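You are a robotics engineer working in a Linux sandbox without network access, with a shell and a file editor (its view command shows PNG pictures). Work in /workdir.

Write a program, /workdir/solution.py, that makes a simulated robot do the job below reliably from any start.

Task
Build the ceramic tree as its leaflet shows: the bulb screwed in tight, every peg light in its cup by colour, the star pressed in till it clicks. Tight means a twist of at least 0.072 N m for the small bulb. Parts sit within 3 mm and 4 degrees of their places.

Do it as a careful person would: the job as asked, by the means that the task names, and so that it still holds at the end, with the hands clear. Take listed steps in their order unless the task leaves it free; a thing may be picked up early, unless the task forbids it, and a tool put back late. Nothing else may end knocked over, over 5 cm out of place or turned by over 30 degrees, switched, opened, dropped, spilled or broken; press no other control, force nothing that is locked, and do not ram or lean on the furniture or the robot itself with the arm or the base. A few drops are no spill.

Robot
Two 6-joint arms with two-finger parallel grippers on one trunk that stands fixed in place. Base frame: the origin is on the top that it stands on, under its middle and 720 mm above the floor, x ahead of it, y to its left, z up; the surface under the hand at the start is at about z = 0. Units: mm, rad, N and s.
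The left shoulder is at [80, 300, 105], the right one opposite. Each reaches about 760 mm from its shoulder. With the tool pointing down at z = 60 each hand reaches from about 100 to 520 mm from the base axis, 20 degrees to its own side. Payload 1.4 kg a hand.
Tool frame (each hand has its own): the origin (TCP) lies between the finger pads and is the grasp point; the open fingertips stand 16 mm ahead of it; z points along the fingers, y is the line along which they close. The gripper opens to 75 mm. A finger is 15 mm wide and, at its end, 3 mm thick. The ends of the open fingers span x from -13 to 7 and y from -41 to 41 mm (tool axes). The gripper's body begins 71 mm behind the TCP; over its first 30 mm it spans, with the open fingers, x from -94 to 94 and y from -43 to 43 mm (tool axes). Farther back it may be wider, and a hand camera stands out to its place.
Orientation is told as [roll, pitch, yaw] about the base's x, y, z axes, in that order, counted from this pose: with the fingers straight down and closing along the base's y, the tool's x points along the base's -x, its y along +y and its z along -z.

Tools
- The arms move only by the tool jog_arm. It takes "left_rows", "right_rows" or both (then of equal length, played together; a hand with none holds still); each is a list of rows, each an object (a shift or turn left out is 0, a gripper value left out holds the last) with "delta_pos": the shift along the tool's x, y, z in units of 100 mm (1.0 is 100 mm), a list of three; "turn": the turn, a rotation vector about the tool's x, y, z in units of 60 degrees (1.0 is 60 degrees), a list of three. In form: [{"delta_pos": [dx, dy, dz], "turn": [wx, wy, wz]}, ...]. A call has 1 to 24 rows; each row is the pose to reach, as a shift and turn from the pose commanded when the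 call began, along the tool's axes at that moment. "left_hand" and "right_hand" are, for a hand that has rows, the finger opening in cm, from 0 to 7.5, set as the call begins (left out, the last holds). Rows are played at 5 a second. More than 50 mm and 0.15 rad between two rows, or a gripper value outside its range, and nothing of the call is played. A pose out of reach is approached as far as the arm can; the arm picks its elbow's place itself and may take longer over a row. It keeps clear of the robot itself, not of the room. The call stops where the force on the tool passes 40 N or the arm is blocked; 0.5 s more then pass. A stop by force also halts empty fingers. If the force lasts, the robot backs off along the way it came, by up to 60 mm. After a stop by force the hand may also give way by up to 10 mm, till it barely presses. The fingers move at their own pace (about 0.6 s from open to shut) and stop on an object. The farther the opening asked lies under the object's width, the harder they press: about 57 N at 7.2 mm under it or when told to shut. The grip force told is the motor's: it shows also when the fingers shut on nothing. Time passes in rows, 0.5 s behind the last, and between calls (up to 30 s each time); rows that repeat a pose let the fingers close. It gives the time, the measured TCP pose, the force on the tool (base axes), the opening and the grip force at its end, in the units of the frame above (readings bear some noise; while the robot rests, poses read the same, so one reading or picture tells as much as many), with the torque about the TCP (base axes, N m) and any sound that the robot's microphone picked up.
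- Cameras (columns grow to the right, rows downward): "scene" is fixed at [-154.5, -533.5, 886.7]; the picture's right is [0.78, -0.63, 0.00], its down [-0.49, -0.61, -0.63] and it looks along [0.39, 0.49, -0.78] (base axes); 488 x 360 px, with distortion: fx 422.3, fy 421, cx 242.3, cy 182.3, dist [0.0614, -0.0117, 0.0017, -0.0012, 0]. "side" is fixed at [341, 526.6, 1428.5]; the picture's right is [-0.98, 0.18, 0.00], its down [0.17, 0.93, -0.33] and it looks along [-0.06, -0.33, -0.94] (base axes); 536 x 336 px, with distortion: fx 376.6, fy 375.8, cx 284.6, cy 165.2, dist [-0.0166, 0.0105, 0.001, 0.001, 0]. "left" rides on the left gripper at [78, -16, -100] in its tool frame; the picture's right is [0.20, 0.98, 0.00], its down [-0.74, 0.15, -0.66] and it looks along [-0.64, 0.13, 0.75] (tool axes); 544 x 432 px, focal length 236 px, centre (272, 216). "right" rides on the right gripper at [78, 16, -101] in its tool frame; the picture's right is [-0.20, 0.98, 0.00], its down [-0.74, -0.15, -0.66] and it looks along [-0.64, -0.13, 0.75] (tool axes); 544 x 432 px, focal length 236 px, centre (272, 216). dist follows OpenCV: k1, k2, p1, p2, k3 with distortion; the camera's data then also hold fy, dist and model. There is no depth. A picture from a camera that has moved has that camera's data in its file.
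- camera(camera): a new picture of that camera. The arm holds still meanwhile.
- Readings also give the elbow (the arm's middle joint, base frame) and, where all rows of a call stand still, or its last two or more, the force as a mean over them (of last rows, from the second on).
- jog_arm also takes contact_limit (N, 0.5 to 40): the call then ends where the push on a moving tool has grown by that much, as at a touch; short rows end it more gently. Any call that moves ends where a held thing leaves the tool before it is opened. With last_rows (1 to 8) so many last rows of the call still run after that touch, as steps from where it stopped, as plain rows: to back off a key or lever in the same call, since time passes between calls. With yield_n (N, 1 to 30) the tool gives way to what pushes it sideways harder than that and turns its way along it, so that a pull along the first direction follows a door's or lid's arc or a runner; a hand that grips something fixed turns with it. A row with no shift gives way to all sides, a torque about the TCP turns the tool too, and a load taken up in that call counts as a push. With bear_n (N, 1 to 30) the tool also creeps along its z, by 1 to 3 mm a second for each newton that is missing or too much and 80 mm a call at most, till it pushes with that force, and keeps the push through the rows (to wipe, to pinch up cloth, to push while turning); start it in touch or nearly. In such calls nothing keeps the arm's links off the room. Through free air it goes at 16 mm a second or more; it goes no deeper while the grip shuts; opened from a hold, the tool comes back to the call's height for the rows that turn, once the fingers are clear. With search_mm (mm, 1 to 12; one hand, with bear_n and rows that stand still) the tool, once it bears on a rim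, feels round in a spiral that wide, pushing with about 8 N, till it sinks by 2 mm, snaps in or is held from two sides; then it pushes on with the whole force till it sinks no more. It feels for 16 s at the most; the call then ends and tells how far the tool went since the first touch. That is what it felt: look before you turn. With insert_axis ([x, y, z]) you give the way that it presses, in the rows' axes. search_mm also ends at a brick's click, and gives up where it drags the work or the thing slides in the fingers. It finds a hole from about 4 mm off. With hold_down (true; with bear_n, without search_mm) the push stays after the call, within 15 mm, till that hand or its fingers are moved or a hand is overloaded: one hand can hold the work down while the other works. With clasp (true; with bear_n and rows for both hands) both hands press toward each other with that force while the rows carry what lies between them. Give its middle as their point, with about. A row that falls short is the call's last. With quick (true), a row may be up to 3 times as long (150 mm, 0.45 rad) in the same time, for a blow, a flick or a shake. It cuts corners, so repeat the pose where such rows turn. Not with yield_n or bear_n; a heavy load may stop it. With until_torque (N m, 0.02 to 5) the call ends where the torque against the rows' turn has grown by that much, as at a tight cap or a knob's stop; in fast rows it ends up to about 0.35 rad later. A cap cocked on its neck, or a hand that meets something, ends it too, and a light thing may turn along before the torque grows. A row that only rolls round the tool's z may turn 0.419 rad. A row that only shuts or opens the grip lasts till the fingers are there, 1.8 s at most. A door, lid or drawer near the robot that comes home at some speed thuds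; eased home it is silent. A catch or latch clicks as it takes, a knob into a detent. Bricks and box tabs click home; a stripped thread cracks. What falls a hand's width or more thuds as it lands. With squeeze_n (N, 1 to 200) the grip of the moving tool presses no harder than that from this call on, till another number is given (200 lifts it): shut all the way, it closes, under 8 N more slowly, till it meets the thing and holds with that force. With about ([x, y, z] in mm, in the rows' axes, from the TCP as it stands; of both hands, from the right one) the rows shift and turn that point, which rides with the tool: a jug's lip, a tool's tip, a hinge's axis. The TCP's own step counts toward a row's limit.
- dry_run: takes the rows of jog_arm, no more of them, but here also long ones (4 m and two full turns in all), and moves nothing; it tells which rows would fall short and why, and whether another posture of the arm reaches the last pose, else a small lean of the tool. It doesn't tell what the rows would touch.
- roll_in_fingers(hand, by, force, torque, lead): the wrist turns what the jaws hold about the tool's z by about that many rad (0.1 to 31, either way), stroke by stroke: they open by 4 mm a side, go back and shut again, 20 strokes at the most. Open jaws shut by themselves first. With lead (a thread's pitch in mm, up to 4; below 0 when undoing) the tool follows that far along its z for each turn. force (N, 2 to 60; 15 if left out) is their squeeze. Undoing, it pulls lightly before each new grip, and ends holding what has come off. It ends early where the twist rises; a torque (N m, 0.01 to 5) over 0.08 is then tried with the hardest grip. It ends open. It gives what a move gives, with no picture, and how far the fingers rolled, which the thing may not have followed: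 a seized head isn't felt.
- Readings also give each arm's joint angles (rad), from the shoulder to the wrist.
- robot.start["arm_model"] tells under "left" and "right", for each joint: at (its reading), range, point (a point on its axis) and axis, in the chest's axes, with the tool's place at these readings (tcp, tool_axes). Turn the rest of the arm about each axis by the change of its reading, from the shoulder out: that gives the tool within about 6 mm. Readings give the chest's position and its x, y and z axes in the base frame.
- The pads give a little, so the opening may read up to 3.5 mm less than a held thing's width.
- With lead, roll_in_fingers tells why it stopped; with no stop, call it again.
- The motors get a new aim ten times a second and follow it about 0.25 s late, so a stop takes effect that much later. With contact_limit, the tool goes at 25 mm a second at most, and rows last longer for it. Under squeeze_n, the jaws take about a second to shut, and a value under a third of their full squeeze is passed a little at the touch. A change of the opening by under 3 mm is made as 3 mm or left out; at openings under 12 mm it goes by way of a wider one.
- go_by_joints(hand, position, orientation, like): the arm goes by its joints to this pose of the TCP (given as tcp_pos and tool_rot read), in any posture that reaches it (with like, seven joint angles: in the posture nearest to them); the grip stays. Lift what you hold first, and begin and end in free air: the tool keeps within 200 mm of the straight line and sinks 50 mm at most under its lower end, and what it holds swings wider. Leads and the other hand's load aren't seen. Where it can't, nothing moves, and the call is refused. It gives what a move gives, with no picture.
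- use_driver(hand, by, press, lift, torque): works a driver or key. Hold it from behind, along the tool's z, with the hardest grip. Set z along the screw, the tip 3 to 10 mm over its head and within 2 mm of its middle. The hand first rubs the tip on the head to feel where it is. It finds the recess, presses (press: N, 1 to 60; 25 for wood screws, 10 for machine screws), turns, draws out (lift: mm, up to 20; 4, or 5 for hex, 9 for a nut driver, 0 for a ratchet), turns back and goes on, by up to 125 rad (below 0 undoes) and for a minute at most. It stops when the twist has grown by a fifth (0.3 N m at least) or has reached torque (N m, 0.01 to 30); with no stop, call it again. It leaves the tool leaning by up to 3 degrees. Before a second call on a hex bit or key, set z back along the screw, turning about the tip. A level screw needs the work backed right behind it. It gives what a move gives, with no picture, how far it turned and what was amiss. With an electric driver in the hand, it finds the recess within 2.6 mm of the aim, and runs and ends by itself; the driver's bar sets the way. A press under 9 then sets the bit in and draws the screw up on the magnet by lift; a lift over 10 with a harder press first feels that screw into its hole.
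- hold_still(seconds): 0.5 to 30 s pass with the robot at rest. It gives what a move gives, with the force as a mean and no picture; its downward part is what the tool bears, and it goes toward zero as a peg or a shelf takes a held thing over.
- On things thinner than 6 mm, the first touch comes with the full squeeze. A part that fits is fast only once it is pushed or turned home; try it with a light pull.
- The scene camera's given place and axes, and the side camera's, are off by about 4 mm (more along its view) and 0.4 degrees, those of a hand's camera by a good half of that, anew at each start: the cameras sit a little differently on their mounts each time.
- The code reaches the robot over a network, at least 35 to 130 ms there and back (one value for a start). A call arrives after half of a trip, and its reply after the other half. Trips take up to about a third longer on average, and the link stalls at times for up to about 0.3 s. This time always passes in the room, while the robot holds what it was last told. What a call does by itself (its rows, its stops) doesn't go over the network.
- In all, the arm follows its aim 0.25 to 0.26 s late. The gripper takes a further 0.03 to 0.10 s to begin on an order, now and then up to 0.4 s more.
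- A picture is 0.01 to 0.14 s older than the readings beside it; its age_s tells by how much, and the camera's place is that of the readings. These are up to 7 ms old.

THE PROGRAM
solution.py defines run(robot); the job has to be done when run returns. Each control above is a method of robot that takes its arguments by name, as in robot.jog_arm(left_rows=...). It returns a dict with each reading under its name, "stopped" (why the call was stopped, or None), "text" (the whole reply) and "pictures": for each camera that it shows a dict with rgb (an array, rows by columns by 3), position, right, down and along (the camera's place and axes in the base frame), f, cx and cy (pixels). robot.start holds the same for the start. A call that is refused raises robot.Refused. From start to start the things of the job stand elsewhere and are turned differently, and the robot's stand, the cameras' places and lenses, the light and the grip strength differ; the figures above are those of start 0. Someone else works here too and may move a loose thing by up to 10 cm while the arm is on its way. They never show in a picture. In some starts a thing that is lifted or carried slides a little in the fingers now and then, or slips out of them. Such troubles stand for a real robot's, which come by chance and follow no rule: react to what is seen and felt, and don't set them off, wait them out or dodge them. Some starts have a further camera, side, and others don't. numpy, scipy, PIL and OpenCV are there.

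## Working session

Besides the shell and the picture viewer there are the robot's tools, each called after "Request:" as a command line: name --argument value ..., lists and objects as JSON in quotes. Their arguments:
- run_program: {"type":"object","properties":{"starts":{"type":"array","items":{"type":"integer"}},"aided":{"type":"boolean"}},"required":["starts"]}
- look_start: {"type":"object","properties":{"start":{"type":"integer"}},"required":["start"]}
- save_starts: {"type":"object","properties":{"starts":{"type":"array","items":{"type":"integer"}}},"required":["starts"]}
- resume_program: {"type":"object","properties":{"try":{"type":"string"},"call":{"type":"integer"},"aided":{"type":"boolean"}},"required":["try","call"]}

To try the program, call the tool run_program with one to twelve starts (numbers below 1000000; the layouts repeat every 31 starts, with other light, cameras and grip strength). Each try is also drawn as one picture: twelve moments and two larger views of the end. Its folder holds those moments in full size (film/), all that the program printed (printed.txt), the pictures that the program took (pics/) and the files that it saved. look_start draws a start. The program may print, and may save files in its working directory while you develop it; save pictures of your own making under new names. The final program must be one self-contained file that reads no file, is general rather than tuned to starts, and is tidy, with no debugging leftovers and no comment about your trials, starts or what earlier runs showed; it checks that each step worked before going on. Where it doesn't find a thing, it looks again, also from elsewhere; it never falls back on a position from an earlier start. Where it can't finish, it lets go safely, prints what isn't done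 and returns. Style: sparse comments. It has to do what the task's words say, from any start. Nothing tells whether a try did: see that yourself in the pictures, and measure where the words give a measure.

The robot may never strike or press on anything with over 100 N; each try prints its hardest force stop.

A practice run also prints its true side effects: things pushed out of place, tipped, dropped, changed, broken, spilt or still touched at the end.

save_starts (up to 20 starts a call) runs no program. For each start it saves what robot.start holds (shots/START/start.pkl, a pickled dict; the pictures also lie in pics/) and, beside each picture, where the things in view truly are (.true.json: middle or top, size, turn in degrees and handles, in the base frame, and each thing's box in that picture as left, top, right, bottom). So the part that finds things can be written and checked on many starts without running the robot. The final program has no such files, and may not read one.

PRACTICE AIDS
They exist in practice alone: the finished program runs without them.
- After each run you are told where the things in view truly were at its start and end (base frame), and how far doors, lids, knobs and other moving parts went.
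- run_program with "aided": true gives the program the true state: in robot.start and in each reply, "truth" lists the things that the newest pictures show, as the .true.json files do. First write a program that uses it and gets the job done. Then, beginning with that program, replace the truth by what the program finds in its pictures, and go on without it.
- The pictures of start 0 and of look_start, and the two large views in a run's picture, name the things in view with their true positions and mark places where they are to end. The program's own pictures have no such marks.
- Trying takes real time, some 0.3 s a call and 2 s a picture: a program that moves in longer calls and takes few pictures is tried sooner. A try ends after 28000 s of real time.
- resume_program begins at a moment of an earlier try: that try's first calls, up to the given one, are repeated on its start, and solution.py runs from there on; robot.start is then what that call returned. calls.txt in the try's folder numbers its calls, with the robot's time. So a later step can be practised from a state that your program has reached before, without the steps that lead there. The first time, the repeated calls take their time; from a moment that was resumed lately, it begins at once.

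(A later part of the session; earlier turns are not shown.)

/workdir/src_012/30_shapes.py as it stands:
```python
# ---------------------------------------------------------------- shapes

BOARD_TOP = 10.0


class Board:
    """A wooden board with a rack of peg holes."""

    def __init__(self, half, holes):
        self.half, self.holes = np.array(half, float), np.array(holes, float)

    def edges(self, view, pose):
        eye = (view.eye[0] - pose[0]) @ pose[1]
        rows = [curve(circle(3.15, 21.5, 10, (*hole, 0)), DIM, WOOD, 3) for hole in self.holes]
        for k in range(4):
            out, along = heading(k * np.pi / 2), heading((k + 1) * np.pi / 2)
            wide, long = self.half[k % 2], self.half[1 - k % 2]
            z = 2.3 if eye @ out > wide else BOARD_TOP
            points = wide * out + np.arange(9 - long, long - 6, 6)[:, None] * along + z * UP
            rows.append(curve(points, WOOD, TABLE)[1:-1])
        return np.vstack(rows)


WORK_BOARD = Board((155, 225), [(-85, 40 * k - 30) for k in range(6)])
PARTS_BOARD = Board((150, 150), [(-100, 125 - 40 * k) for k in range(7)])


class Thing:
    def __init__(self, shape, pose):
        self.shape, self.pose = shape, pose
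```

```bash
cd /workdir; cat src/30_shapes.py src/35_room.py
```

```text
# ---------------------------------------------------------------- shapes

BOARD_TOP = 10.0


def lathe(profile):
    return np.vstack([circle(r, z, 28) for r, z in profile])


def outline(pieces, view, pose):
    """Edge rows on the silhouette of convex pieces, each given as (corners, colour)."""
    hulls, rows = [], [np.zeros((0, 9))]
    for corners, colour in pieces:
        pixels = view.project(pose[0] + corners @ pose[1].T).astype('f4')
        if abs(pixels).max() > 1500:
            continue
        order = cv2.convexHull(pixels, clockwise=True, returnPoints=False)[:, 0]
        hulls.append(pixels[order])
        loop = corners[np.r_[order, order[0]]]
        marks = np.r_[0, np.cumsum(norm(np.roll(hulls[-1], -1, 0) - hulls[-1], axis=1))]
        at = np.arange(0.5, marks[-1], 1.5)
        points = np.stack([np.interp(at, marks, c) for c in loop.T], 1)
        tangents = unit(np.diff(loop, axis=0))[np.searchsorted(marks, at) - 1]
        rows.append(np.c_[points, tangents, np.tile([colour, SEEN, np.inf], (len(at), 1))])
    for k in range(len(hulls)):
        pixels = view.project(pose[0] + rows[k + 1][:, :3] @ pose[1].T)
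        for hull in hulls[:k] + hulls[k + 1:]:
            out = unit(np.roll(hull, -1, 0) - hull)[:, ::-1] * [-1, 1]
            clear = ((pixels[:, None] - hull) * out).sum(2).max(1) > 1.2
            rows[k + 1], pixels = rows[k + 1][clear], pixels[clear]
    return np.vstack(rows)


class Box:
    def __init__(self, *half):
        self.half = np.array(half, float)
        self.reach = norm(self.half)

    def distance(self, points):
        d = abs(points) - self.half
        return norm(np.maximum(d, 0), axis=-1) + np.minimum(d.max(-1), 0)


class Board(Box):
    """A wooden board with a rack of peg holes."""

    def __init__(self, half, holes):
        super().__init__(*half, BOARD_TOP)
        self.holes = np.array(holes, float)

    def edges(self, view, pose):
        eye = (view.eye[0] - pose[0]) @ pose[1]
        rows = [curve(circle(3.15, 21, 10, (*hole, 0)), DIM, WOOD, 3) for hole in self.holes]
        for k in range(4):
            out, along = heading(k * np.pi / 2), heading((k + 1) * np.pi / 2)
            wide, long = self.half[k % 2], self.half[1 - k % 2]
            z = 1.8 if eye @ out > wide else BOARD_TOP - 0.5
            points = wide * out + np.arange(9 - long, long - 6, 6)[:, None] * along + z * UP
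            rows.append(curve(points, WOOD, TABLE)[1:-1])
        return np.vstack(rows)


class Round:
    """A shape turned about z, from its profile of (radius, z)."""

    def __init__(self, profile):
        self.height = profile[-1][1]
        self.profile = np.array([(0, profile[0][1]), *profile, (0, self.height)], float)
        self.reach, self.radius = norm(self.profile, axis=1).max(), self.profile[:, 0].max()

    def distance(self, points):
        r, z = np.hypot(points[:, 0], points[:, 1]), points[:, 2]
        offsets, sides = np.c_[r, z][:, None] - self.profile[:-1], np.diff(self.profile, axis=0)
        along = np.clip((offsets * sides).sum(-1) / (sides * sides).sum(-1), 0, 1)
        inside = r < np.interp(z, self.profile[1:-1, 1], self.profile[1:-1, 0], -1, -1)
        return norm(offsets - along[..., None] * sides, axis=-1).min(1) * np.where(inside, -1, 1)


class Stand(Round):
    def __init__(self):
        super().__init__([(50, 0), (50, 8), (39, 30), (28, 30.3), (28, 46)])
        self.ring = lathe([(28.07, 30.3), (28.07, 42.4), (26.1, 44.4)])

    def edges(self, view, pose):
        return np.vstack([outline([(self.ring, PALE)], view, pose),
                          curve(circle(22.75, 44.4, 60), DARK | DIM | GREY, PALE)])


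# A part's origin is at its foot. It is gripped at the height waist, where it is width wide, with the
# fingertips above shoulder. It looks the same after 1 / turns of a full turn.

class Lamp(Round):
    turns, weight = 36, 0.0

    def __init__(self, name, colour, stem, glass, middle, waist, squeeze):
        super().__init__(stem + glass)
        self.name, self.colour, self.middle, self.waist, self.squeeze = name, colour, middle, waist, squeeze
        self.shades = colour | RUST * (colour == ORANGE)
        self.stem_shades = PALE | GREY if colour == CREAM else self.shades
        self.width = self.narrowest = 2 * self.radius
        self.shoulder = stem[-1][1] + 2
        self.stem, self.body = lathe(stem), [lathe(glass)]
        self.spheres = np.array([(0, 0, z, self.width / 2 + 1) for z in np.linspace(5, self.height - 5, 4)])

    def edges(self, view, pose):
        return outline([(self.body[0], self.shades), (self.stem, self.stem_shades)], view, pose)


class Bundle(Round):
    """Stands in for a lying lamp that is gripped from any side, even by its ends."""
    turns, weight, shoulder = 36, 0.0, 1.5

    def __init__(self, lamp):
        super().__init__([(lamp.height / 2, 0), (lamp.height / 2, lamp.width)])
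        self.name, self.squeeze = lamp.name, lamp.squeeze
        self.width, self.narrowest, self.waist = lamp.height, lamp.width, lamp.width / 2
        self.spheres = np.array([(0, 0, self.radius - 4, self.radius)])


class Star(Box):
    """The star, as it is gripped by its faces or, when it lies flat, by two of its tips."""
    name, colour, turns, weight = 'star', YELLOW, 2, 0.0
    middle, shoulder, height, squeeze = 36.1, 24.0, 60.5, 40

    def __init__(self, closing, waist, width):
        super().__init__(24, 6, 30)
        self.closing, self.waist, self.width, self.narrowest = closing, waist, width, width
        self.reach, self.radius, self.body = 66, 18, [lathe([(3, 0), (3, 12), (4.5, 12.5), (4.5, 24)])]
        for k in range(5):
            turns = (k + np.array([-0.5, 0, 0.5])) * 2 * np.pi / 5
            kite = [(r * np.sin(a), r * np.cos(a)) for r, a in zip((12.1, 24.4, 12.1), turns)] + [(0, 0)]
            self.body.append(np.array([(x, y, self.middle + z) for x, z in kite for y in (-5.2, 5.2)]))
        self.spheres = np.array([(0, 0, self.middle, 25), (0, 0, 6, 7)])

    def distance(self, points):
        return super().distance(points - 30 * UP)

    def edges(self, view, pose):
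        return outline([(piece, self.colour) for piece in self.body[1:]], view, pose)


class Tier(Round):
    """A green cone with a scalloped white rim, a neck, and cups for peg lights."""
    colour, middle, squeeze = GREEN, 20, 25

    def __init__(self, name, rim, scallop, shoulder, neck, cups):
        outer = 1.07 * rim
        super().__init__([(outer, 0), (outer, 6), shoulder, (neck[0], shoulder[1] + 0.1), neck])
        self.name, self.rim, self.weight = name, rim, (rim / 65) ** 2
        self.width = self.narrowest = 2 * neck[0]
        self.waist, self.shoulder = neck[1] - 6, shoulder[1] + 1.5
        self.turns, self.ring, self.brim = cups
        self.cups = circle(self.ring, self.brim, self.turns)
        self.cup = Round([(7, 0), (7, self.brim)])
        self.lips = np.array([circle(5.3, -0.5, 8, cup) for cup in self.cups])
        self.body = [lathe([(rim - scallop / 2, 5), shoulder]), lathe([(neck[0], shoulder[1]), neck])]
        self.neck = lathe([(neck[0], shoulder[1]), (neck[0], neck[1] - 1.5), (neck[0] - 1.5, neck[1])])
        a = (np.arange(168) + 0.5) * 2 * np.pi / 168
        lobes = curve((rim - scallop * (1 - abs(np.cos(6 * a))))[:, None] * heading(a) + 5.2 * UP, GREEN, PALE)
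        mouths = [curve(circle(3.0, -1.2, 12, cup), GREY | DARK | DIM, PALE, 3) for cup in self.cups]
        self.marks = np.vstack([lobes[abs(np.cos(6 * a)) > 0.2], *mouths])
        rings = [circle(r, 10, 1 + int(r / 2.2)) for r in np.arange(outer - 10, 0, -22)]
        self.spheres = np.array([(*p, 12) for p in np.vstack(rings)] + [(0, 0, 35, shoulder[0] + 5)])

    def distance(self, points):
        sector = 2 * np.pi / self.turns
        nearest = np.round(np.arctan2(points[:, 1], points[:, 0]) / sector) * sector
        return np.minimum(super().distance(points), self.cup.distance(points - self.ring * heading(nearest)))

    def edges(self, view, pose):
        return np.vstack([self.marks, outline([(self.neck, GREEN)], view, pose)])


WORK_BOARD = Board((155, 225), [(-85, 40 * k - 30) for k in range(6)])
PARTS_BOARD = Board((150, 150), [(-100, 125 - 40 * k) for k in range(7)])
STAND, STAR, STAR_TIPS = Stand(), Star(EY, 38.0, 10.4), Star(EX, 43.6, 46.4)
BULB = Lamp('bulb', CREAM, [(3, 0), (5.2, 2.3), (5.2, 12)],
            [(8.7, 12.5), (11, 19.7), (11.2, 32.5), (8.2, 43), (3, 49.5)], 29, 29, 15)
RED_PEG, YELLOW_PEG, BLUE_PEG, ORANGE_PEG = (
    Lamp(f'{name} peg light', colour, [(1.5, 0), (2.45, 1.3), (2.5, 9)],
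         [(5.85, 9.1), (6.1, 14), (6.25, 19.3), (4, 26.5), (1, 33)], 18.5, 20, 10)
    for name, colour in (('red', RED), ('yellow', YELLOW), ('blue', BLUE), ('orange', ORANGE)))
LARGE = Tier('large tier', 91.67, 11.0, (31, 50), (23.7, 66), (6, 84.0, 21.4))
MEDIUM = Tier('medium tier', 68.12, 8.08, (24, 48), (17.8, 62), (4, 58.7, 24.6))
SMALL = Tier('small tier', 43.91, 5.0, (11.5, 52), (10.8, 66), (3, 33.7, 30.6))

# The leaflet: each tier, its height and turn on the stand, and its lights.
LEAFLET = ((LARGE, 30, -90, (RED_PEG, YELLOW_PEG) * 3), (MEDIUM, 80, -60, (BLUE_PEG,) * 4),
           (SMALL, 126, -90, (ORANGE_PEG,) * 3))
PEG_STEM, STAR_STEM, COLLAR = 9.0, 12.0, 16.0
BULB_LOOSE, BULB_HOME = 41.0, 33.0  # the height of its foot in the stand
TIGHT = 0.072  # N m
PARTS = [BULB, STAR] + [shape for tier, *_, pegs in LEAFLET for shape in (tier, *pegs)]


# ---------------------------------------------------------------- the room

FAR = 40.0  # clearances are only told apart below this
HOVER = 30.0
GRIPS = spin(2, rad(np.arange(0, 360, 10))[:, None]) @ spin(1, rad(np.arange(-90, 91, 7.5))) @ DOWNWARD
VERTICAL = 12  # the tilt, among GRIPS, that runs along the part's axis


class Thing:
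    def __init__(self, shape, pose, seat=None):
        self.shape, self.pose, self.seat = shape, pose, seat
        self.lost = self.sure = False  # not where it was; seen well enough to be gripped
        self.snags = np.zeros((2, *GRIPS.shape[:2]))  # by arm and grip, a cost for those that failed on it

    def point(self, z):
        return self.pose[0] + z * self.pose[1][:, 2]


class Seat:
    """A place for a part, depth deep in a host or, with no host, in the open. It is clear at the height lift."""

    def __init__(self, host, place, depth=3.0, lift=HOVER):
        self.host, self.place, self.depth, self.lift = host, place, depth, lift

    def pose(self):
        return compose(self.host.pose, self.place) if self.host else self.place


def hand_spheres(opening, sign):
    """Spheres (x, y, z, radius) in the tool's frame that cover fingers, body and camera."""
    spheres = []
    for z in (14.3, 11, 6.5, 1, -6, -14, -23, -33, -44, -55):
        r = np.interp(z, (-58, -40, -20, 0, 16), (28, 20, 11, 6, 3)) / 2
        back = np.interp(z, (-52, -40, -30, 0, 16), (-94, -65, -50, -20, -6))
        for x in np.linspace(back + r, 6 - r, 4 if z > 0 else 5):
            spheres += [(x, side * (opening / 2 + r), z, r) for side in (-1, 1)]
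    spheres += [(x, y, z, 19) for x in (-79, -56, -33, -10) for y in (-28, 0, 28) for z in (-70, -95)]
    spheres += [(-44, 0, -125, 36), (90, -16 * sign, -114, 23), (55, -10 * sign, -115, 12), (25, 0, -115, 12)]
    return np.array(spheres)


def arm_spheres(arm, q, hand):
    """Middles and radii of the hand's spheres, then of wrist, forearm and, last, three on the upper arm."""
    P, frames = chain(0, arm.bent(q))
    limbs = [P[4], P[3]] + [P[2] + u * (P[3] - P[2]) for u in (0, 0.25, 0.5, 0.75)]
    limbs += [P[1] + u * (P[2] - P[1]) for u in (0.25, 0.5, 0.75)]
    middles = np.concatenate([P[6][..., None, :] + hand[:, :3] @ np.swapaxes(frames[5], -1, -2), np.stack(limbs, -2)], -2)
    return arm.footing()[0] + middles @ arm.footing()[1].T, np.r_[hand[:, 3], 55, 45, 55, 40, 38, 38, 36, 36, 36]


def own_gap(arm, q):
    """How far the hand keeps from where the robot stops it short of its arm's foot and upper arm."""
    P, frames = chain(0, q)
    hand = np.array([(-8, 0, 3, 35), (-26, 0, -59, 59), (-63, 0, -70, 56), (85, -18 * arm.sign, -109, 27), (-47, 0, -149, 40)])
    middles = P[6][..., None, None, :] + apply(frames[5][..., None, None, :, :], hand[:, None, :3])
    foot = np.array([(6, y, -68) for y in (-80, -40, 0, 40, 80)])
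    upper = P[1][..., None, None, :] + apply(frames[1][..., None, None, :, :], np.outer(range(4), (-5, 0, 39)))
    gaps = np.concatenate([norm(middles - foot, axis=-1) - 25, norm(middles - upper, axis=-1) - 38], -1)
    return (gaps - hand[:, 3:]).min((-1, -2)) - 10


class Room:
    """What stands on the table, and how close an arm comes to it."""

    def __init__(self, arms, boards):
        self.arms, self.boards, self.parts = arms, boards, []
        self.built = {}  # the seats on the tree, and the shape that each takes
        self.mirages = []  # places where a close look showed no part after all
        work, spare = boards
        self.stand = Thing(STAND, compose(work.pose, standing([-60, -158, BOARD_TOP])))
        self.leaflet = Thing(Box(30, 255, 290), compose(work.pose, (np.array([220.0, -241, 0]), spin(1, rad(20)))))
        self.table = Thing(Box(407, 628, 100), compose(work.pose, standing([-12, -236, -100])))
        self.furniture = [self.stand, Thing(Box(66, 66, 10), self.stand.pose), self.leaflet,
                          Thing(Round([(50, 0), (50, 900)]), standing([0, 0, 0]))]
        racks_and_holders = [(work, (-85, 70), (12, 112, 21)), (spare, (-100, 5), (12, 132, 21)),
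                             (spare, (-20, -70), (14, 14, 24.5)), (spare, (60, -70), (10, 10, 24))]
        walls_and_cupboards = [(work, (445, -240), (50, 900, 900)), (work, (180, 580), (300, 200, 230)),
                               (work, (170, -1100), (300, 200, 900))]
        for board, middle, half in racks_and_holders + walls_and_cupboards:
            self.furniture.append(Thing(Box(*half), compose(board.pose, standing([*middle, 0]))))
        for arm in arms:
            foot = standing(arm.footing()[0] * [1, 1, 0])
            self.furniture += [Thing(Box(37, 101, 20), foot), Thing(Round([(45, 0), (45, 150)]), foot)]
        self.fixed = [*boards, *self.furniture, self.table]
        self.racks = [Seat(board, standing([*hole, 12]), PEG_STEM) for board in boards for hole in board.shape.holes]
        self.holders = {BULB: Seat(spare, standing([-20, -70, 12]), 12.5),
                        STAR: Seat(spare, standing([60, -70, 12], rad(90)), STAR_STEM)}

    def floor(self, point):
        return BOARD_TOP * any(all(abs((point - b.pose[0]) @ b.pose[1])[:2] < b.shape.half[:2]) for b in self.boards)

    def on_table(self, point):
        beneath = point * [1, 1, 0] - 100 * UP
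        return self.gap_at(beneath, [self.table]) < -12 and self.gap_at(point, [self.leaflet]) > -15

    def off_tree(self, point):
        """How far a point lies outside the ground that the tree will cover."""
        return norm((point - self.stand.pose[0])[:2]) - LARGE.radius

    def stores(self, shape):
        """The empty racks or holder for a part."""
        seats = [self.holders[shape]] if shape in self.holders else self.racks * isinstance(shape, Lamp)
        return [seat for seat in seats if self.filling(seat) is None]

    def empty_seats(self, shape):
        return [seat for seat, wanted in self.built.items() if wanted is shape and self.filling(seat) is None]

    def filling(self, seat):
        return next((part for part in self.parts if part.seat is seat and not part.lost), None)

    def known(self, shape):
        return [part for part in self.parts if part.shape is shape and not part.lost]

    def distances(self, middles, radii, things):
        """The gap between the spheres and each of the things."""
        gaps = np.full(middles.shape[:-2] + (len(things),), FAR)
        for k, thing in enumerate(things):
            offsets = middles - thing.pose[0]
            near = np.einsum('...i,...i', offsets, offsets) < (thing.shape.reach + radii + FAR) ** 2
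            if near.any():
                d = np.full(near.shape, np.inf)
                d[near] = thing.shape.distance(offsets[near] @ thing.pose[1])
                gaps[..., k] = np.minimum((d - radii).min(-1), FAR)
        return gaps

    def gap_at(self, points, things):
        points = np.reshape(points, (-1, 3))
        return self.distances(points, np.zeros(len(points)), things).min(initial=FAR)

    def clearances(self, arm, q, hand):
        """The arm's gaps to the things, to itself and to the other arm, parked."""
        middles, radii = arm_spheres(arm, q, hand)
        other = self.arms[arm is self.arms[0]]
        others, sizes = arm_spheres(other, mirrored(PARKED, other), hand_spheres(40, other.sign)[::4])
        big = np.r_[np.flatnonzero(radii[:-9] > 11.5)[::-2], -9:-3]
        across = norm(middles[..., big, None, :] - others, axis=-1) - radii[big, None] - sizes - 20
        gaps = self.distances(middles[..., :-3, :], radii[:-3], self.fixed + self.parts)
        return np.concatenate([gaps, np.minimum(np.stack([own_gap(arm, q), across.min((-1, -2))], -1), FAR)], -1)

    def in_sight(self, eye, point, skip=None):
        ray = point + np.arange(14, min(250, norm(eye - point)), 5)[:, None] * unit(eye - point)
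        return self.gap_at(ray, [thing for thing in self.fixed + self.parts if thing is not skip]) > 1
```

```bash
cd /workdir; cat src/40_calib.py src/45_find.py src/50_arm.py
```

```text
# ---------------------------------------------------------------- calibration

STIFFNESS = np.array([80.0, 80, 80, 10, 10, 10])  # N m / rad
# An arm's errors: twist of its base, joint offsets, give per N m, play, twist of its camera.
ARM_USUAL = np.r_[np.zeros(12), 0.001, 0.0005, 0.0004, 0.0057, 0.0096, 0.005, -0.001, np.zeros(11)]
ARM_DOUBT = np.r_[12, 12, 4, [0.02] * 3, [0.04] * 6, [0.0004] * 3, [0.002] * 3,
                  0.001, [0.0005] * 5, [2] * 3, [0.004] * 3]
BOARD_DOUBT = np.array([40, 40, 0.01, 1e-5, 1e-5, 0.1])
VIEW_DOUBT = np.array([0.3, 0.3, 0.3, 0.001, 0.001, 0.001])


class Linkage:
    """Where an arm's tool and camera truly are at given joint readings."""

    def __init__(self, base, mount):
        self.base, self.mount = base, mount
        self.errors = ARM_USUAL

    def footing(self):
        return self.base + self.errors[:3], rot(self.errors[3:6])

    def causes(self, q, strain=0.0, play=0.0):
        return np.stack(np.broadcast_arrays(1.0, weight_torque(self.base, q) - STIFFNESS * strain, play), -2)

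    def bent(self, q, *load):
        return q + (self.causes(q, *load) * self.errors[6:24].reshape(3, 6)).sum(-2)

    def tool(self, q, *load):
        return compose(self.footing(), forward(0, self.bent(q, *load)))

    def joints(self, pose):
        """The readings at which the tool truly has this pose."""
        bent = inverse(0, compose(invert(self.footing()), pose))
        q = bent
        for _ in range(2):
            q = q + bent - self.bent(q)
        return q

    def camera_mount(self):
        return nudged(self.mount, self.errors[24:])

    def eye(self, state):
        return compose(self.tool(*state), self.camera_mount())

    def eye_slopes(self, state):
        (p, R), eye = self.tool(*state), self.eye(state)[0]
        J = carry(eye - p) @ np.kron(np.eye(2), self.footing()[1]) @ jacobian(0, self.bent(*state))
        return np.hstack([carry(eye - self.footing()[0]), *(J * c for c in self.causes(*state)),
                          np.kron(np.eye(2), R)])


class Calibration:
    """Learns both arms' errors and the boards' places from the boards' edges."""

    def __init__(self, arms, boards):
        self.arms, self.boards = arms, boards
        self.guesses = [board.pose for board in boards]
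        self.information = np.diag(np.r_[np.tile(ARM_DOUBT, 2), np.tile(BOARD_DOUBT, 2)] ** -2.0)
        self.values = np.r_[ARM_USUAL, ARM_USUAL, np.zeros(12)]
        n = len(ARM_DOUBT)
        self.slots = {arms[0]: slice(0, n), arms[1]: slice(n, 2 * n),
                      boards[0]: slice(2 * n, 2 * n + 6), boards[1]: slice(2 * n + 6, 2 * n + 12)}

    def adopt(self, x, views):
        n = len(self.values)
        self.values = x[:n].copy()
        for arm in self.arms:
            arm.errors = self.values[self.slots[arm]]
        for board, guess in zip(self.boards, self.guesses):
            board.pose = nudged(guess, x[self.slots[board]])
        for view, own in zip(views, x[n:].reshape(-1, 6)):
            view.eye = nudged(view.arm.eye(view.state), own)

    def learn(self, views, reaches):
        """Returns the share of the edges found that agree with the result."""
        n = len(self.values)
        first = np.r_[self.values, np.zeros(6 * len(views))]
        prior = np.diag(np.r_[np.zeros(n), np.tile(VIEW_DOUBT, len(views)) ** -2.0])
        prior[:n, :n] = self.information
        x = first.copy()
        for reach in reaches:
            found = [(k, view, board, view.match(board.shape.edges(view, board.pose), board.pose, reach))
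                     for k, view in enumerate(views) for board in self.boards]
            found = [item for item in found if len(item[3]) >= 8]
            for tolerance in tolerances(reach):
                H, g = prior.copy(), prior @ (x - first)
                slopes = [view.arm.eye_slopes(view.state) for view in views]
                for k, view, board, pairs in found:
                    lever = -carry(board.pose[0] - view.eye[0])
                    B = np.zeros((6, len(x)))
                    B[:, self.slots[board]] = np.eye(6)
                    B[:, self.slots[view.arm]] = lever @ slopes[k]
                    B[:, n + 6 * k:n + 6 * k + 6] = lever
                    Hk, gk = view.equations(pairs, board.pose, tolerance)
                    H += B.T @ Hk @ B
                    g += B.T @ gk
                x -= np.linalg.solve(H, g)
                self.adopt(x, views)
        self.information = H[:n, :n] - H[:n, n:] @ np.linalg.solve(H[n:, n:], H[n:, :n])
        misses = [view.misses(pairs, board.pose)[0] for _, view, board, pairs in found]
        return np.mean(abs(np.concatenate(misses + [[9]])) < 0.7)

    def fix_boards(self):
        self.information[-12:, -12:] += 1e4 * np.diag(np.tile([1, 1, 1, 1e4, 1e4, 1e4], 2))


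# ---------------------------------------------------------------- finding parts

def likeness(shape, pose, view):
    """How well a part's silhouette overlaps its colour in a picture, and the share of it in view."""
    middle = pose[0] + shape.middle * pose[1][:, 2]
    distance = norm(middle - view.eye[0])
    if distance > 520 + 3 * shape.radius or (abs(view.project(middle) - view.centre) > view.centre + 60).any():
        return 0.0, 0.0
    hulls = [view.project(pose[0] + piece @ pose[1].T) for piece in shape.body]
    corners, pad = np.vstack(hulls), int((0.4 * shape.radius + 2.5) * view.f / distance) + 1
    if abs(corners).max() > 1200:
        return 0.0, 0.0
    low = np.floor(corners.min(0)) - pad
    size = (corners.max(0) + pad + 2 - low).astype(int)
    mask = np.zeros(size[::-1], 'u1')
    for hull in hulls:
        hull = hull - 0.6 * unit(hull - hull.mean(0))
        cv2.fillConvexPoly(mask, cv2.convexHull(((hull - low) * 16).astype('i4')), 1, shift=4)
    labels = cv2.warpAffine(view.labels, np.c_[np.eye(2), -low], size, flags=cv2.INTER_NEAREST)
    near = cv2.distanceTransform(1 - mask, cv2.DIST_L2, 3) <= pad
    colour = near & (labels & shape.colour > 0)
    seen = (mask > 0) & (labels > 0) & (colour | (labels & DIM == 0) | (labels & GREEN > 0))
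    return (seen & colour).sum() / max((seen | colour).sum(), 12), seen.sum() / max(mask.sum(), 1)


def lying(shape, middle, direction):
    R = pointing(heading(direction)) @ spin(2, np.pi / 2)
    return middle - shape.middle * R[:, 2], R


def doubt_about(shape, pose, shift, rise, tilt, turn):
    return carry(-shape.middle * pose[1][:, 2]) @ np.diag([shift, shift, rise, tilt, tilt, turn])


def right_way(shape, pose, views):
    """The given pose or, if its outline fits the pictures better, that of a lamp lying the other way round."""
    if upright(pose) or shape is STAR:
        return pose
    axis = pose[1][:, 2]
    turned = [lying(shape, pose[0] + z * axis, np.arctan2(-axis[1], -axis[0])) for z in (shape.middle, shape.height - shape.middle)]
    turned = [fit(shape, p, views, doubt_about(shape, p, 3, 0.4, 0.05, 0.2), (6, 4, 2, 2)) for p in turned]
    hits = np.array([sum(agreement(shape, p, view, 0.7)[0] for view in views) for p in (pose, *turned)])
    return (pose, *turned)[hits.argmax()]


def blobs(shape, view):
    """The middles of patches in a part's colour and about its size."""
    mask = (view.labels & shape.colour > 0).astype('u1')
    mask = cv2.morphologyEx(mask, cv2.MORPH_OPEN, np.ones((5, 5) if shape.radius > 10 else (2, 2)))
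    _, _, stats, middles = cv2.connectedComponentsWithStats(mask)
    for area, pixel in zip(stats[1:, 4], middles[1:]):
        point = view.ground(pixel, BOARD_TOP + shape.middle / 2)
        size = area * ((point - view.eye[0]) @ view.eye[1][:, 2] / view.f / shape.radius) ** 2
        if area > 14 and 0.6 < size < 14 and norm(point - view.eye[0]) < 560:
            yield pixel


def guesses(room, shape, view, pixel):
    """The ways in which a part could rest at a pixel, as (pose, seat)."""
    found = [(seat.pose(), seat) for seat in room.stores(shape) + room.empty_seats(shape)
             if norm(view.ground(pixel, seat.pose()[0][2] + shape.middle) - seat.pose()[0] - shape.middle * UP) < 12 + shape.radius]
    for floor in (0, BOARD_TOP):
        for height in (shape.middle,) if isinstance(shape, Tier) else (shape.middle, shape.width / 2):
            middle = view.ground(pixel, floor + height)
            if room.floor(middle) != floor or not room.on_table(middle):
                continue
            if height == shape.middle:
                turns = rad(np.arange(0, 180, 30)) if shape is STAR else [0]
                found += [(standing(middle - height * UP, a), None) for a in turns]
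            else:
                found += [(lying(shape, middle, a), None) for a in rad(np.arange(0, 360, 20))]
    return found


def climbed(score, pose, radius):
    best = score(pose)
    for step in radius * np.array([0.4, 0.4, 0.2, 0.2, 0.1, 0.05])[:6 if radius > 20 else 3]:
        for offset in step * heading(np.arange(6) * np.pi / 3):
            if (value := score(shifted(pose, offset))) > best:
                best, pose = value, shifted(pose, offset)
    return pose


def fit_tier(room, tier, rough, views):
    """Tries the turns of the scalloped rim, then finds which scallops bear the cups."""
    def score(pose):
        return sum(agreement(tier, pose, view)[0] for view in views)

    def cups_seen(pose):
        labels = np.array([view.colours(pose[0] + tier.lips @ pose[1].T) for view in views])
        return np.sum(np.where(labels & (GREEN | TABLE | WOOD), -1, labels & (PALE | GREY) > 0))

    foot = rough[0] * [1, 1, 0] + max(room.floor(p) for p in circle(tier.rim / 2, 0, 8, rough[0])) * UP
    level = len({room.floor(p) for p in circle(tier.rim, 0, 12, foot)}) == 1
    doubt = np.diag([8, 8, 0.3, 0.004, 0.004, 0.15] if level else [8, 8, 2.5, 0.07, 0.07, 0.15])
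    pose = max((fit(tier, standing(foot, a), views, doubt, (16, 9, 5, 3)) for a in rad([0, 10, 20])), key=score)
    pose = max(((pose[0], pose[1] @ spin(2, k * np.pi / 6)) for k in range(12 // tier.turns)), key=cups_seen)
    return fit(tier, pose, views, doubt, (3, 2))


def credit(room, shape, pose, views, skip=None):
    """How well a part shows at a pose, in the views that have it in sight; None if none has."""
    middle, values = pose[0] + shape.middle * pose[1][:, 2], []
    for view in views:
        value, share = likeness(shape, pose, view)
        if share > (0.35 if isinstance(shape, Tier) else 0.6) and room.in_sight(view.eye[0], middle, skip):
            if isinstance(shape, Tier):
                hits, count = agreement(shape, pose, view, 1.5)
                value = min(value, hits / max(count, 30) + 0.1)
            values.append(value)
    return np.percentile(values, 60) if values else None


def find(room, shape, views):
    """Looks for the parts of one shape whose places aren't known."""
    held = [arm.held.shape for arm in room.arms if arm.held]
    missing, candidates = PARTS.count(shape) - held.count(shape) - len(room.known(shape)), []
    spots = [(view, pixel) for view in views for pixel in blobs(shape, view)] if missing else []
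    for view, pixel in sorted(spots, key=lambda s: norm(s[0].ground(s[1], 20) - s[0].eye[0])):
        taken = [part for part in room.parts if not part.lost] + [part for _, part in candidates]
        ray = np.array([view.ground(pixel, z) for z in np.arange(2, min(220, view.eye[0][2] - 20), 4)])
        options = guesses(room, shape, view, pixel)
        if not options or room.gap_at(ray, [thing for thing in taken if thing.shape.colour & shape.colour]) < 2:
            continue
        near = sorted((v for v in views if likeness(shape, options[0][0], v)[1] > 0.3 or v is view),
                      key=lambda v: norm(v.eye[0] - options[0][0][0]))[:6]

        def score(pose):
            return sum(np.prod(likeness(shape, pose, v)) for v in near)

        options = sorted(options, key=lambda option: -score(option[0]))
        options = [o for o in options if o[1]] + [o for o in options if not o[1]][:4]
        results = []
        for pose, seat in options:
            if isinstance(shape, Tier) and seat:
                pose = fit(shape, pose, near, np.diag([1.5, 1.5, 1, 0.01, 0.01, 0.06]))
            elif isinstance(shape, Tier):
                pose = fit_tier(room, shape, climbed(score, pose, shape.radius), near)
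            elif not seat:
                doubt = doubt_about(shape, pose, 3, 0.4, 0.05, 0.02 if upright(pose) else 0.3)
                pose = fit(shape, climbed(score, pose, shape.radius), near, doubt, (4, 2, 2))
            results.append((score(pose) * (1.08 if seat else 1), Thing(shape, pose, seat)))
        part = max(results, key=lambda result: result[0])[1]
        part.pose = right_way(shape, part.pose, near)
        middle = part.point(shape.middle)
        free = part.seat or room.gap_at(middle, taken + room.fixed) > 2
        free = free and all(norm(middle - spot) > 20 for spot in room.mirages)
        if free and (value := credit(room, shape, part.pose, near) or 0) > 0.5:
            candidates.append((value + 0.02 * score(part.pose), part))
    for _, part in sorted(candidates, key=lambda c: -c[0])[:missing]:
        ghosts = [ghost for ghost in room.parts if ghost.shape is shape and ghost.lost]
        if ghosts:
            room.parts.remove(min(ghosts, key=lambda ghost: norm(ghost.pose[0] - part.pose[0])))
        room.parts.append(part)


# ---------------------------------------------------------------- motion

PAD = np.array([0, 0, 10.0])  # the spot between the pads that meets a part's waist
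FRICTION = np.array([0.008, 0.007, 0.010, 0.011, 0.0118, 0.0105])  # how far an unloaded joint trails its aim
SCATTER = np.array([0.0011, 0.0026, 0.0022, 0.0011, 0.0011, 0.0011])  # of a joint's small steps


def spaced(base, corners, pace):
    """Joint rows along straight legs in joint space, about pace mm apart."""
    rows = []
    for a, b in zip(corners, corners[1:]):
        p, R = forward(base, np.linspace(a, b, 7))
        turn = norm(rotvec(np.swapaxes(R[:-1], 1, 2) @ R[1:]), axis=1)
        length = 6 * max(norm(np.diff(p, axis=0), axis=1).max(), 300 * turn.max())
        rows.extend(np.linspace(a, b, int(length / pace) + 2)[1:])
    return np.array(rows)


class Arm(Linkage):
    """Moves in joint space, leading each joint's aim by its friction."""

    def __init__(self, robot, side):
        self.robot, self.side, self.sign = robot, side, 1 if side == 'left' else -1
        start = robot.start
        points, picture = start['arm_model'][side]['point'], start['pictures'][side]
        base = np.array(start['chest position']) + [points[0][0], points[0][1], points[1][2]]
        super().__init__(base, compose(invert(self.read(start)), self.camera_pose(picture)))
        self.grey = picture['rgb'][345:420, 190:370].mean((0, 1)).astype('f4')
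        self.friction, self.droop, self.play = FRICTION.copy(), np.zeros(6), np.zeros(6)
        self.q = self.aim = inverse(base, self.read(start))
        self.held = None  # a part, with its pose in the tool's frame
        self.sounds = ''
        self.note(start)

    def read(self, reply):
        R = Rotation.from_euler('xyz', reply[f'{self.side}_tool_rot']).as_matrix()
        return np.array(reply[f'{self.side}_tcp_pos'], float), R @ DOWNWARD

    @staticmethod
    def camera_pose(picture):
        axes = np.array([picture['right'], picture['down'], picture['along']]).T
        return np.array(picture['position'], float), rot(rotvec(axes))

    def note(self, reply):
        q = inverse(self.base, self.read(reply))
        self.play = np.clip(self.play + (q - self.q) / 0.004, -1, 1)
        self.q, self.width, self.reply = q, reply[f'{self.side}_width'], reply
        self.sounds += str(reply.get('heard', ''))

    def call(self, control, **arguments):
        try:
            self.note(control(**arguments))
        except self.robot.Refused as refusal:
            raise Trouble(f'a move of the {self.side} arm was refused: {refusal}') from refusal

    def strain(self):
        return self.aim - self.q

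    def pose(self):
        return self.tool(self.q, self.strain(), self.play)

    def look(self):
        picture = self.robot.camera(camera=self.side)['pictures'][self.side]
        q = inverse(self.base, compose(self.camera_pose(picture), invert(self.mount)))
        return View(picture, self, (q, self.strain(), self.play))

    def lead(self, q, force=0.0):
        """How far the aim lies ahead of a resting arm that bears its load and presses down with force."""
        load = self.held.shape.weight if self.held else 0
        rise = (carry(forward(0, q)[1] @ PAD) @ jacobian(0, q))[2]
        return self.droop + rise * (load - force) / 1000 / STIFFNESS

    def lag(self, q):
        return self.friction + 0.1 * abs(weight_torque(self.base, q)) / STIFFNESS

    def relax(self):
        """Aims at where the arm is, which also makes the aim known again."""
        self.aim = self.q + self.lead(self.q)
        p, R = forward(self.base, self.aim)
        turn = Rotation.from_matrix(R @ DOWNWARD).as_euler('xyz')
        self.call(self.robot.go_by_joints, hand=self.side, position=p.tolist(), orientation=turn.tolist())

    def rows(self, aims):
        p, R = compose(invert(forward(self.base, self.aim)), forward(self.base, aims))
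        return {f'{self.side}_rows': [{'delta_pos': a.tolist(), 'turn': w.tolist()}
                                      for a, w in zip(p / 100, rotvec(R) / rad(60))]}

    def jog(self, aims, **options):
        aims = spaced(self.base, [self.aim, *np.clip(aims, LOWEST + 0.01, HIGHEST - 0.01)], 43)
        for part in np.array_split(aims, (len(aims) + 20) // 21):
            self.call(self.robot.jog_arm, **self.rows(part), **options)
            self.aim = part[-1]
            if self.reply['stopped'] or 'out of reach' in self.reply['text']:
                why = self.reply['stopped'] or 'out of reach'
                self.relax()
                raise Trouble(f'the {self.side} arm stopped: {why}')

    def glide(self, corners, pace=35, learn=True, force=0.0):
        path = spaced(self.base, [self.q, *corners], pace)
        steps = np.diff([self.q, *path], axis=0)
        ways = np.clip(steps / 0.0007, -1, 1)
        rests = path + [self.lead(q, force) for q in path]
        aims = rests + self.lag(path) * ways
        self.jog([*aims, aims[-1], aims[-1], aims[-1], rests[-1]])
        short = np.clip(path[-1] - self.q, -0.008, 0.008) * (abs(steps[-4:].sum(0)) > 0.02) * (learn and not self.held)
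        self.droop = self.droop + 0.1 * short
        self.friction = np.clip(self.friction + 0.1 * short * ways[-1], 0.5 * FRICTION, 2 * FRICTION)

    def slide(self, goal, pace=8):
        """Takes the tool straight to a pose, or as near as the joints allow."""
        way, path, weights = gap(goal, self.pose()), [self.q], np.array([1, 1, 1, 60, 60, 60])
        for share in np.linspace(1, 0, int(norm(way * weights) / 15) + 2)[1:]:
            q = path[-1]
            for _ in range(8):
                J, miss = weights[:, None] * jacobian(self.base, q), gap(nudged(goal, -share * way), self.tool(q))
                q = np.clip(q + np.linalg.solve(J.T @ J + 30 * np.eye(6), J.T @ (weights * miss)), LOWEST + 0.03, HIGHEST - 0.03)
            path.append(q)
        self.glide(path[1:], pace, False)

    def miss(self, goal, point):
        """The twist, about a point in the tool's frame, that is left to the goal."""
        return gap(*(compose(pose, (point, np.eye(3))) for pose in (goal, self.pose())))

    def settle(self, goal, point, tolerance, tries=7):
        """Brings a point that rides with the tool to its goal, by the joints that do so most surely."""
        weights = np.array([1, 1, 0.45, 25, 25, 25])
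        for _ in range(tries):
            miss = weights * self.miss(goal, point)
            if norm(miss[:2]) < tolerance and norm(miss[2:]) < 2 * tolerance:
                return
            J = weights[:, None] * (carry(self.pose()[1] @ point) @ jacobian(self.base, self.q))
            options = []
            for used in np.array(list(itertools.product((0, 1), repeat=6)))[1:]:
                change = np.linalg.solve((J * used).T @ (J * used) + 100 * np.eye(6), (J * used).T @ miss)
                options.append((np.sum((miss - J @ change) ** 2) + np.sum((J * used * SCATTER) ** 2), change))
            change = min(options, key=lambda option: option[0])[1]
            if abs(change).max() > 0.015:
                self.glide([self.q + change], 3, False)
            else:
                self.pulse(change)

    def pulse(self, change):
        """Moves joints by a few mrad: a brief push past their friction, then rest."""
        rest = self.q + self.lead(self.q)
        push = np.sign(change) * (abs(change) > 0.0005) * (1.2 * self.lag(self.q) + abs(change) * 2.5)
        self.jog([rest + push, rest + change])

    def bear(self, force):
        self.jog([self.q + self.lead(self.q, force)] * 4)

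    def grip(self, opening, squeeze=200, rows=4):
        self.jog([self.q + self.lead(self.q)] * rows, **{f'{self.side}_hand': opening / 10}, squeeze_n=squeeze)

    def spheres(self):
        hand = hand_spheres(self.width, self.sign)
        if not self.held:
            return hand
        (p, R), own = self.held.pose, self.held.shape.spheres
        return np.vstack([np.c_[p + own[:, :3] @ R.T, own[:, 3]], hand])
```

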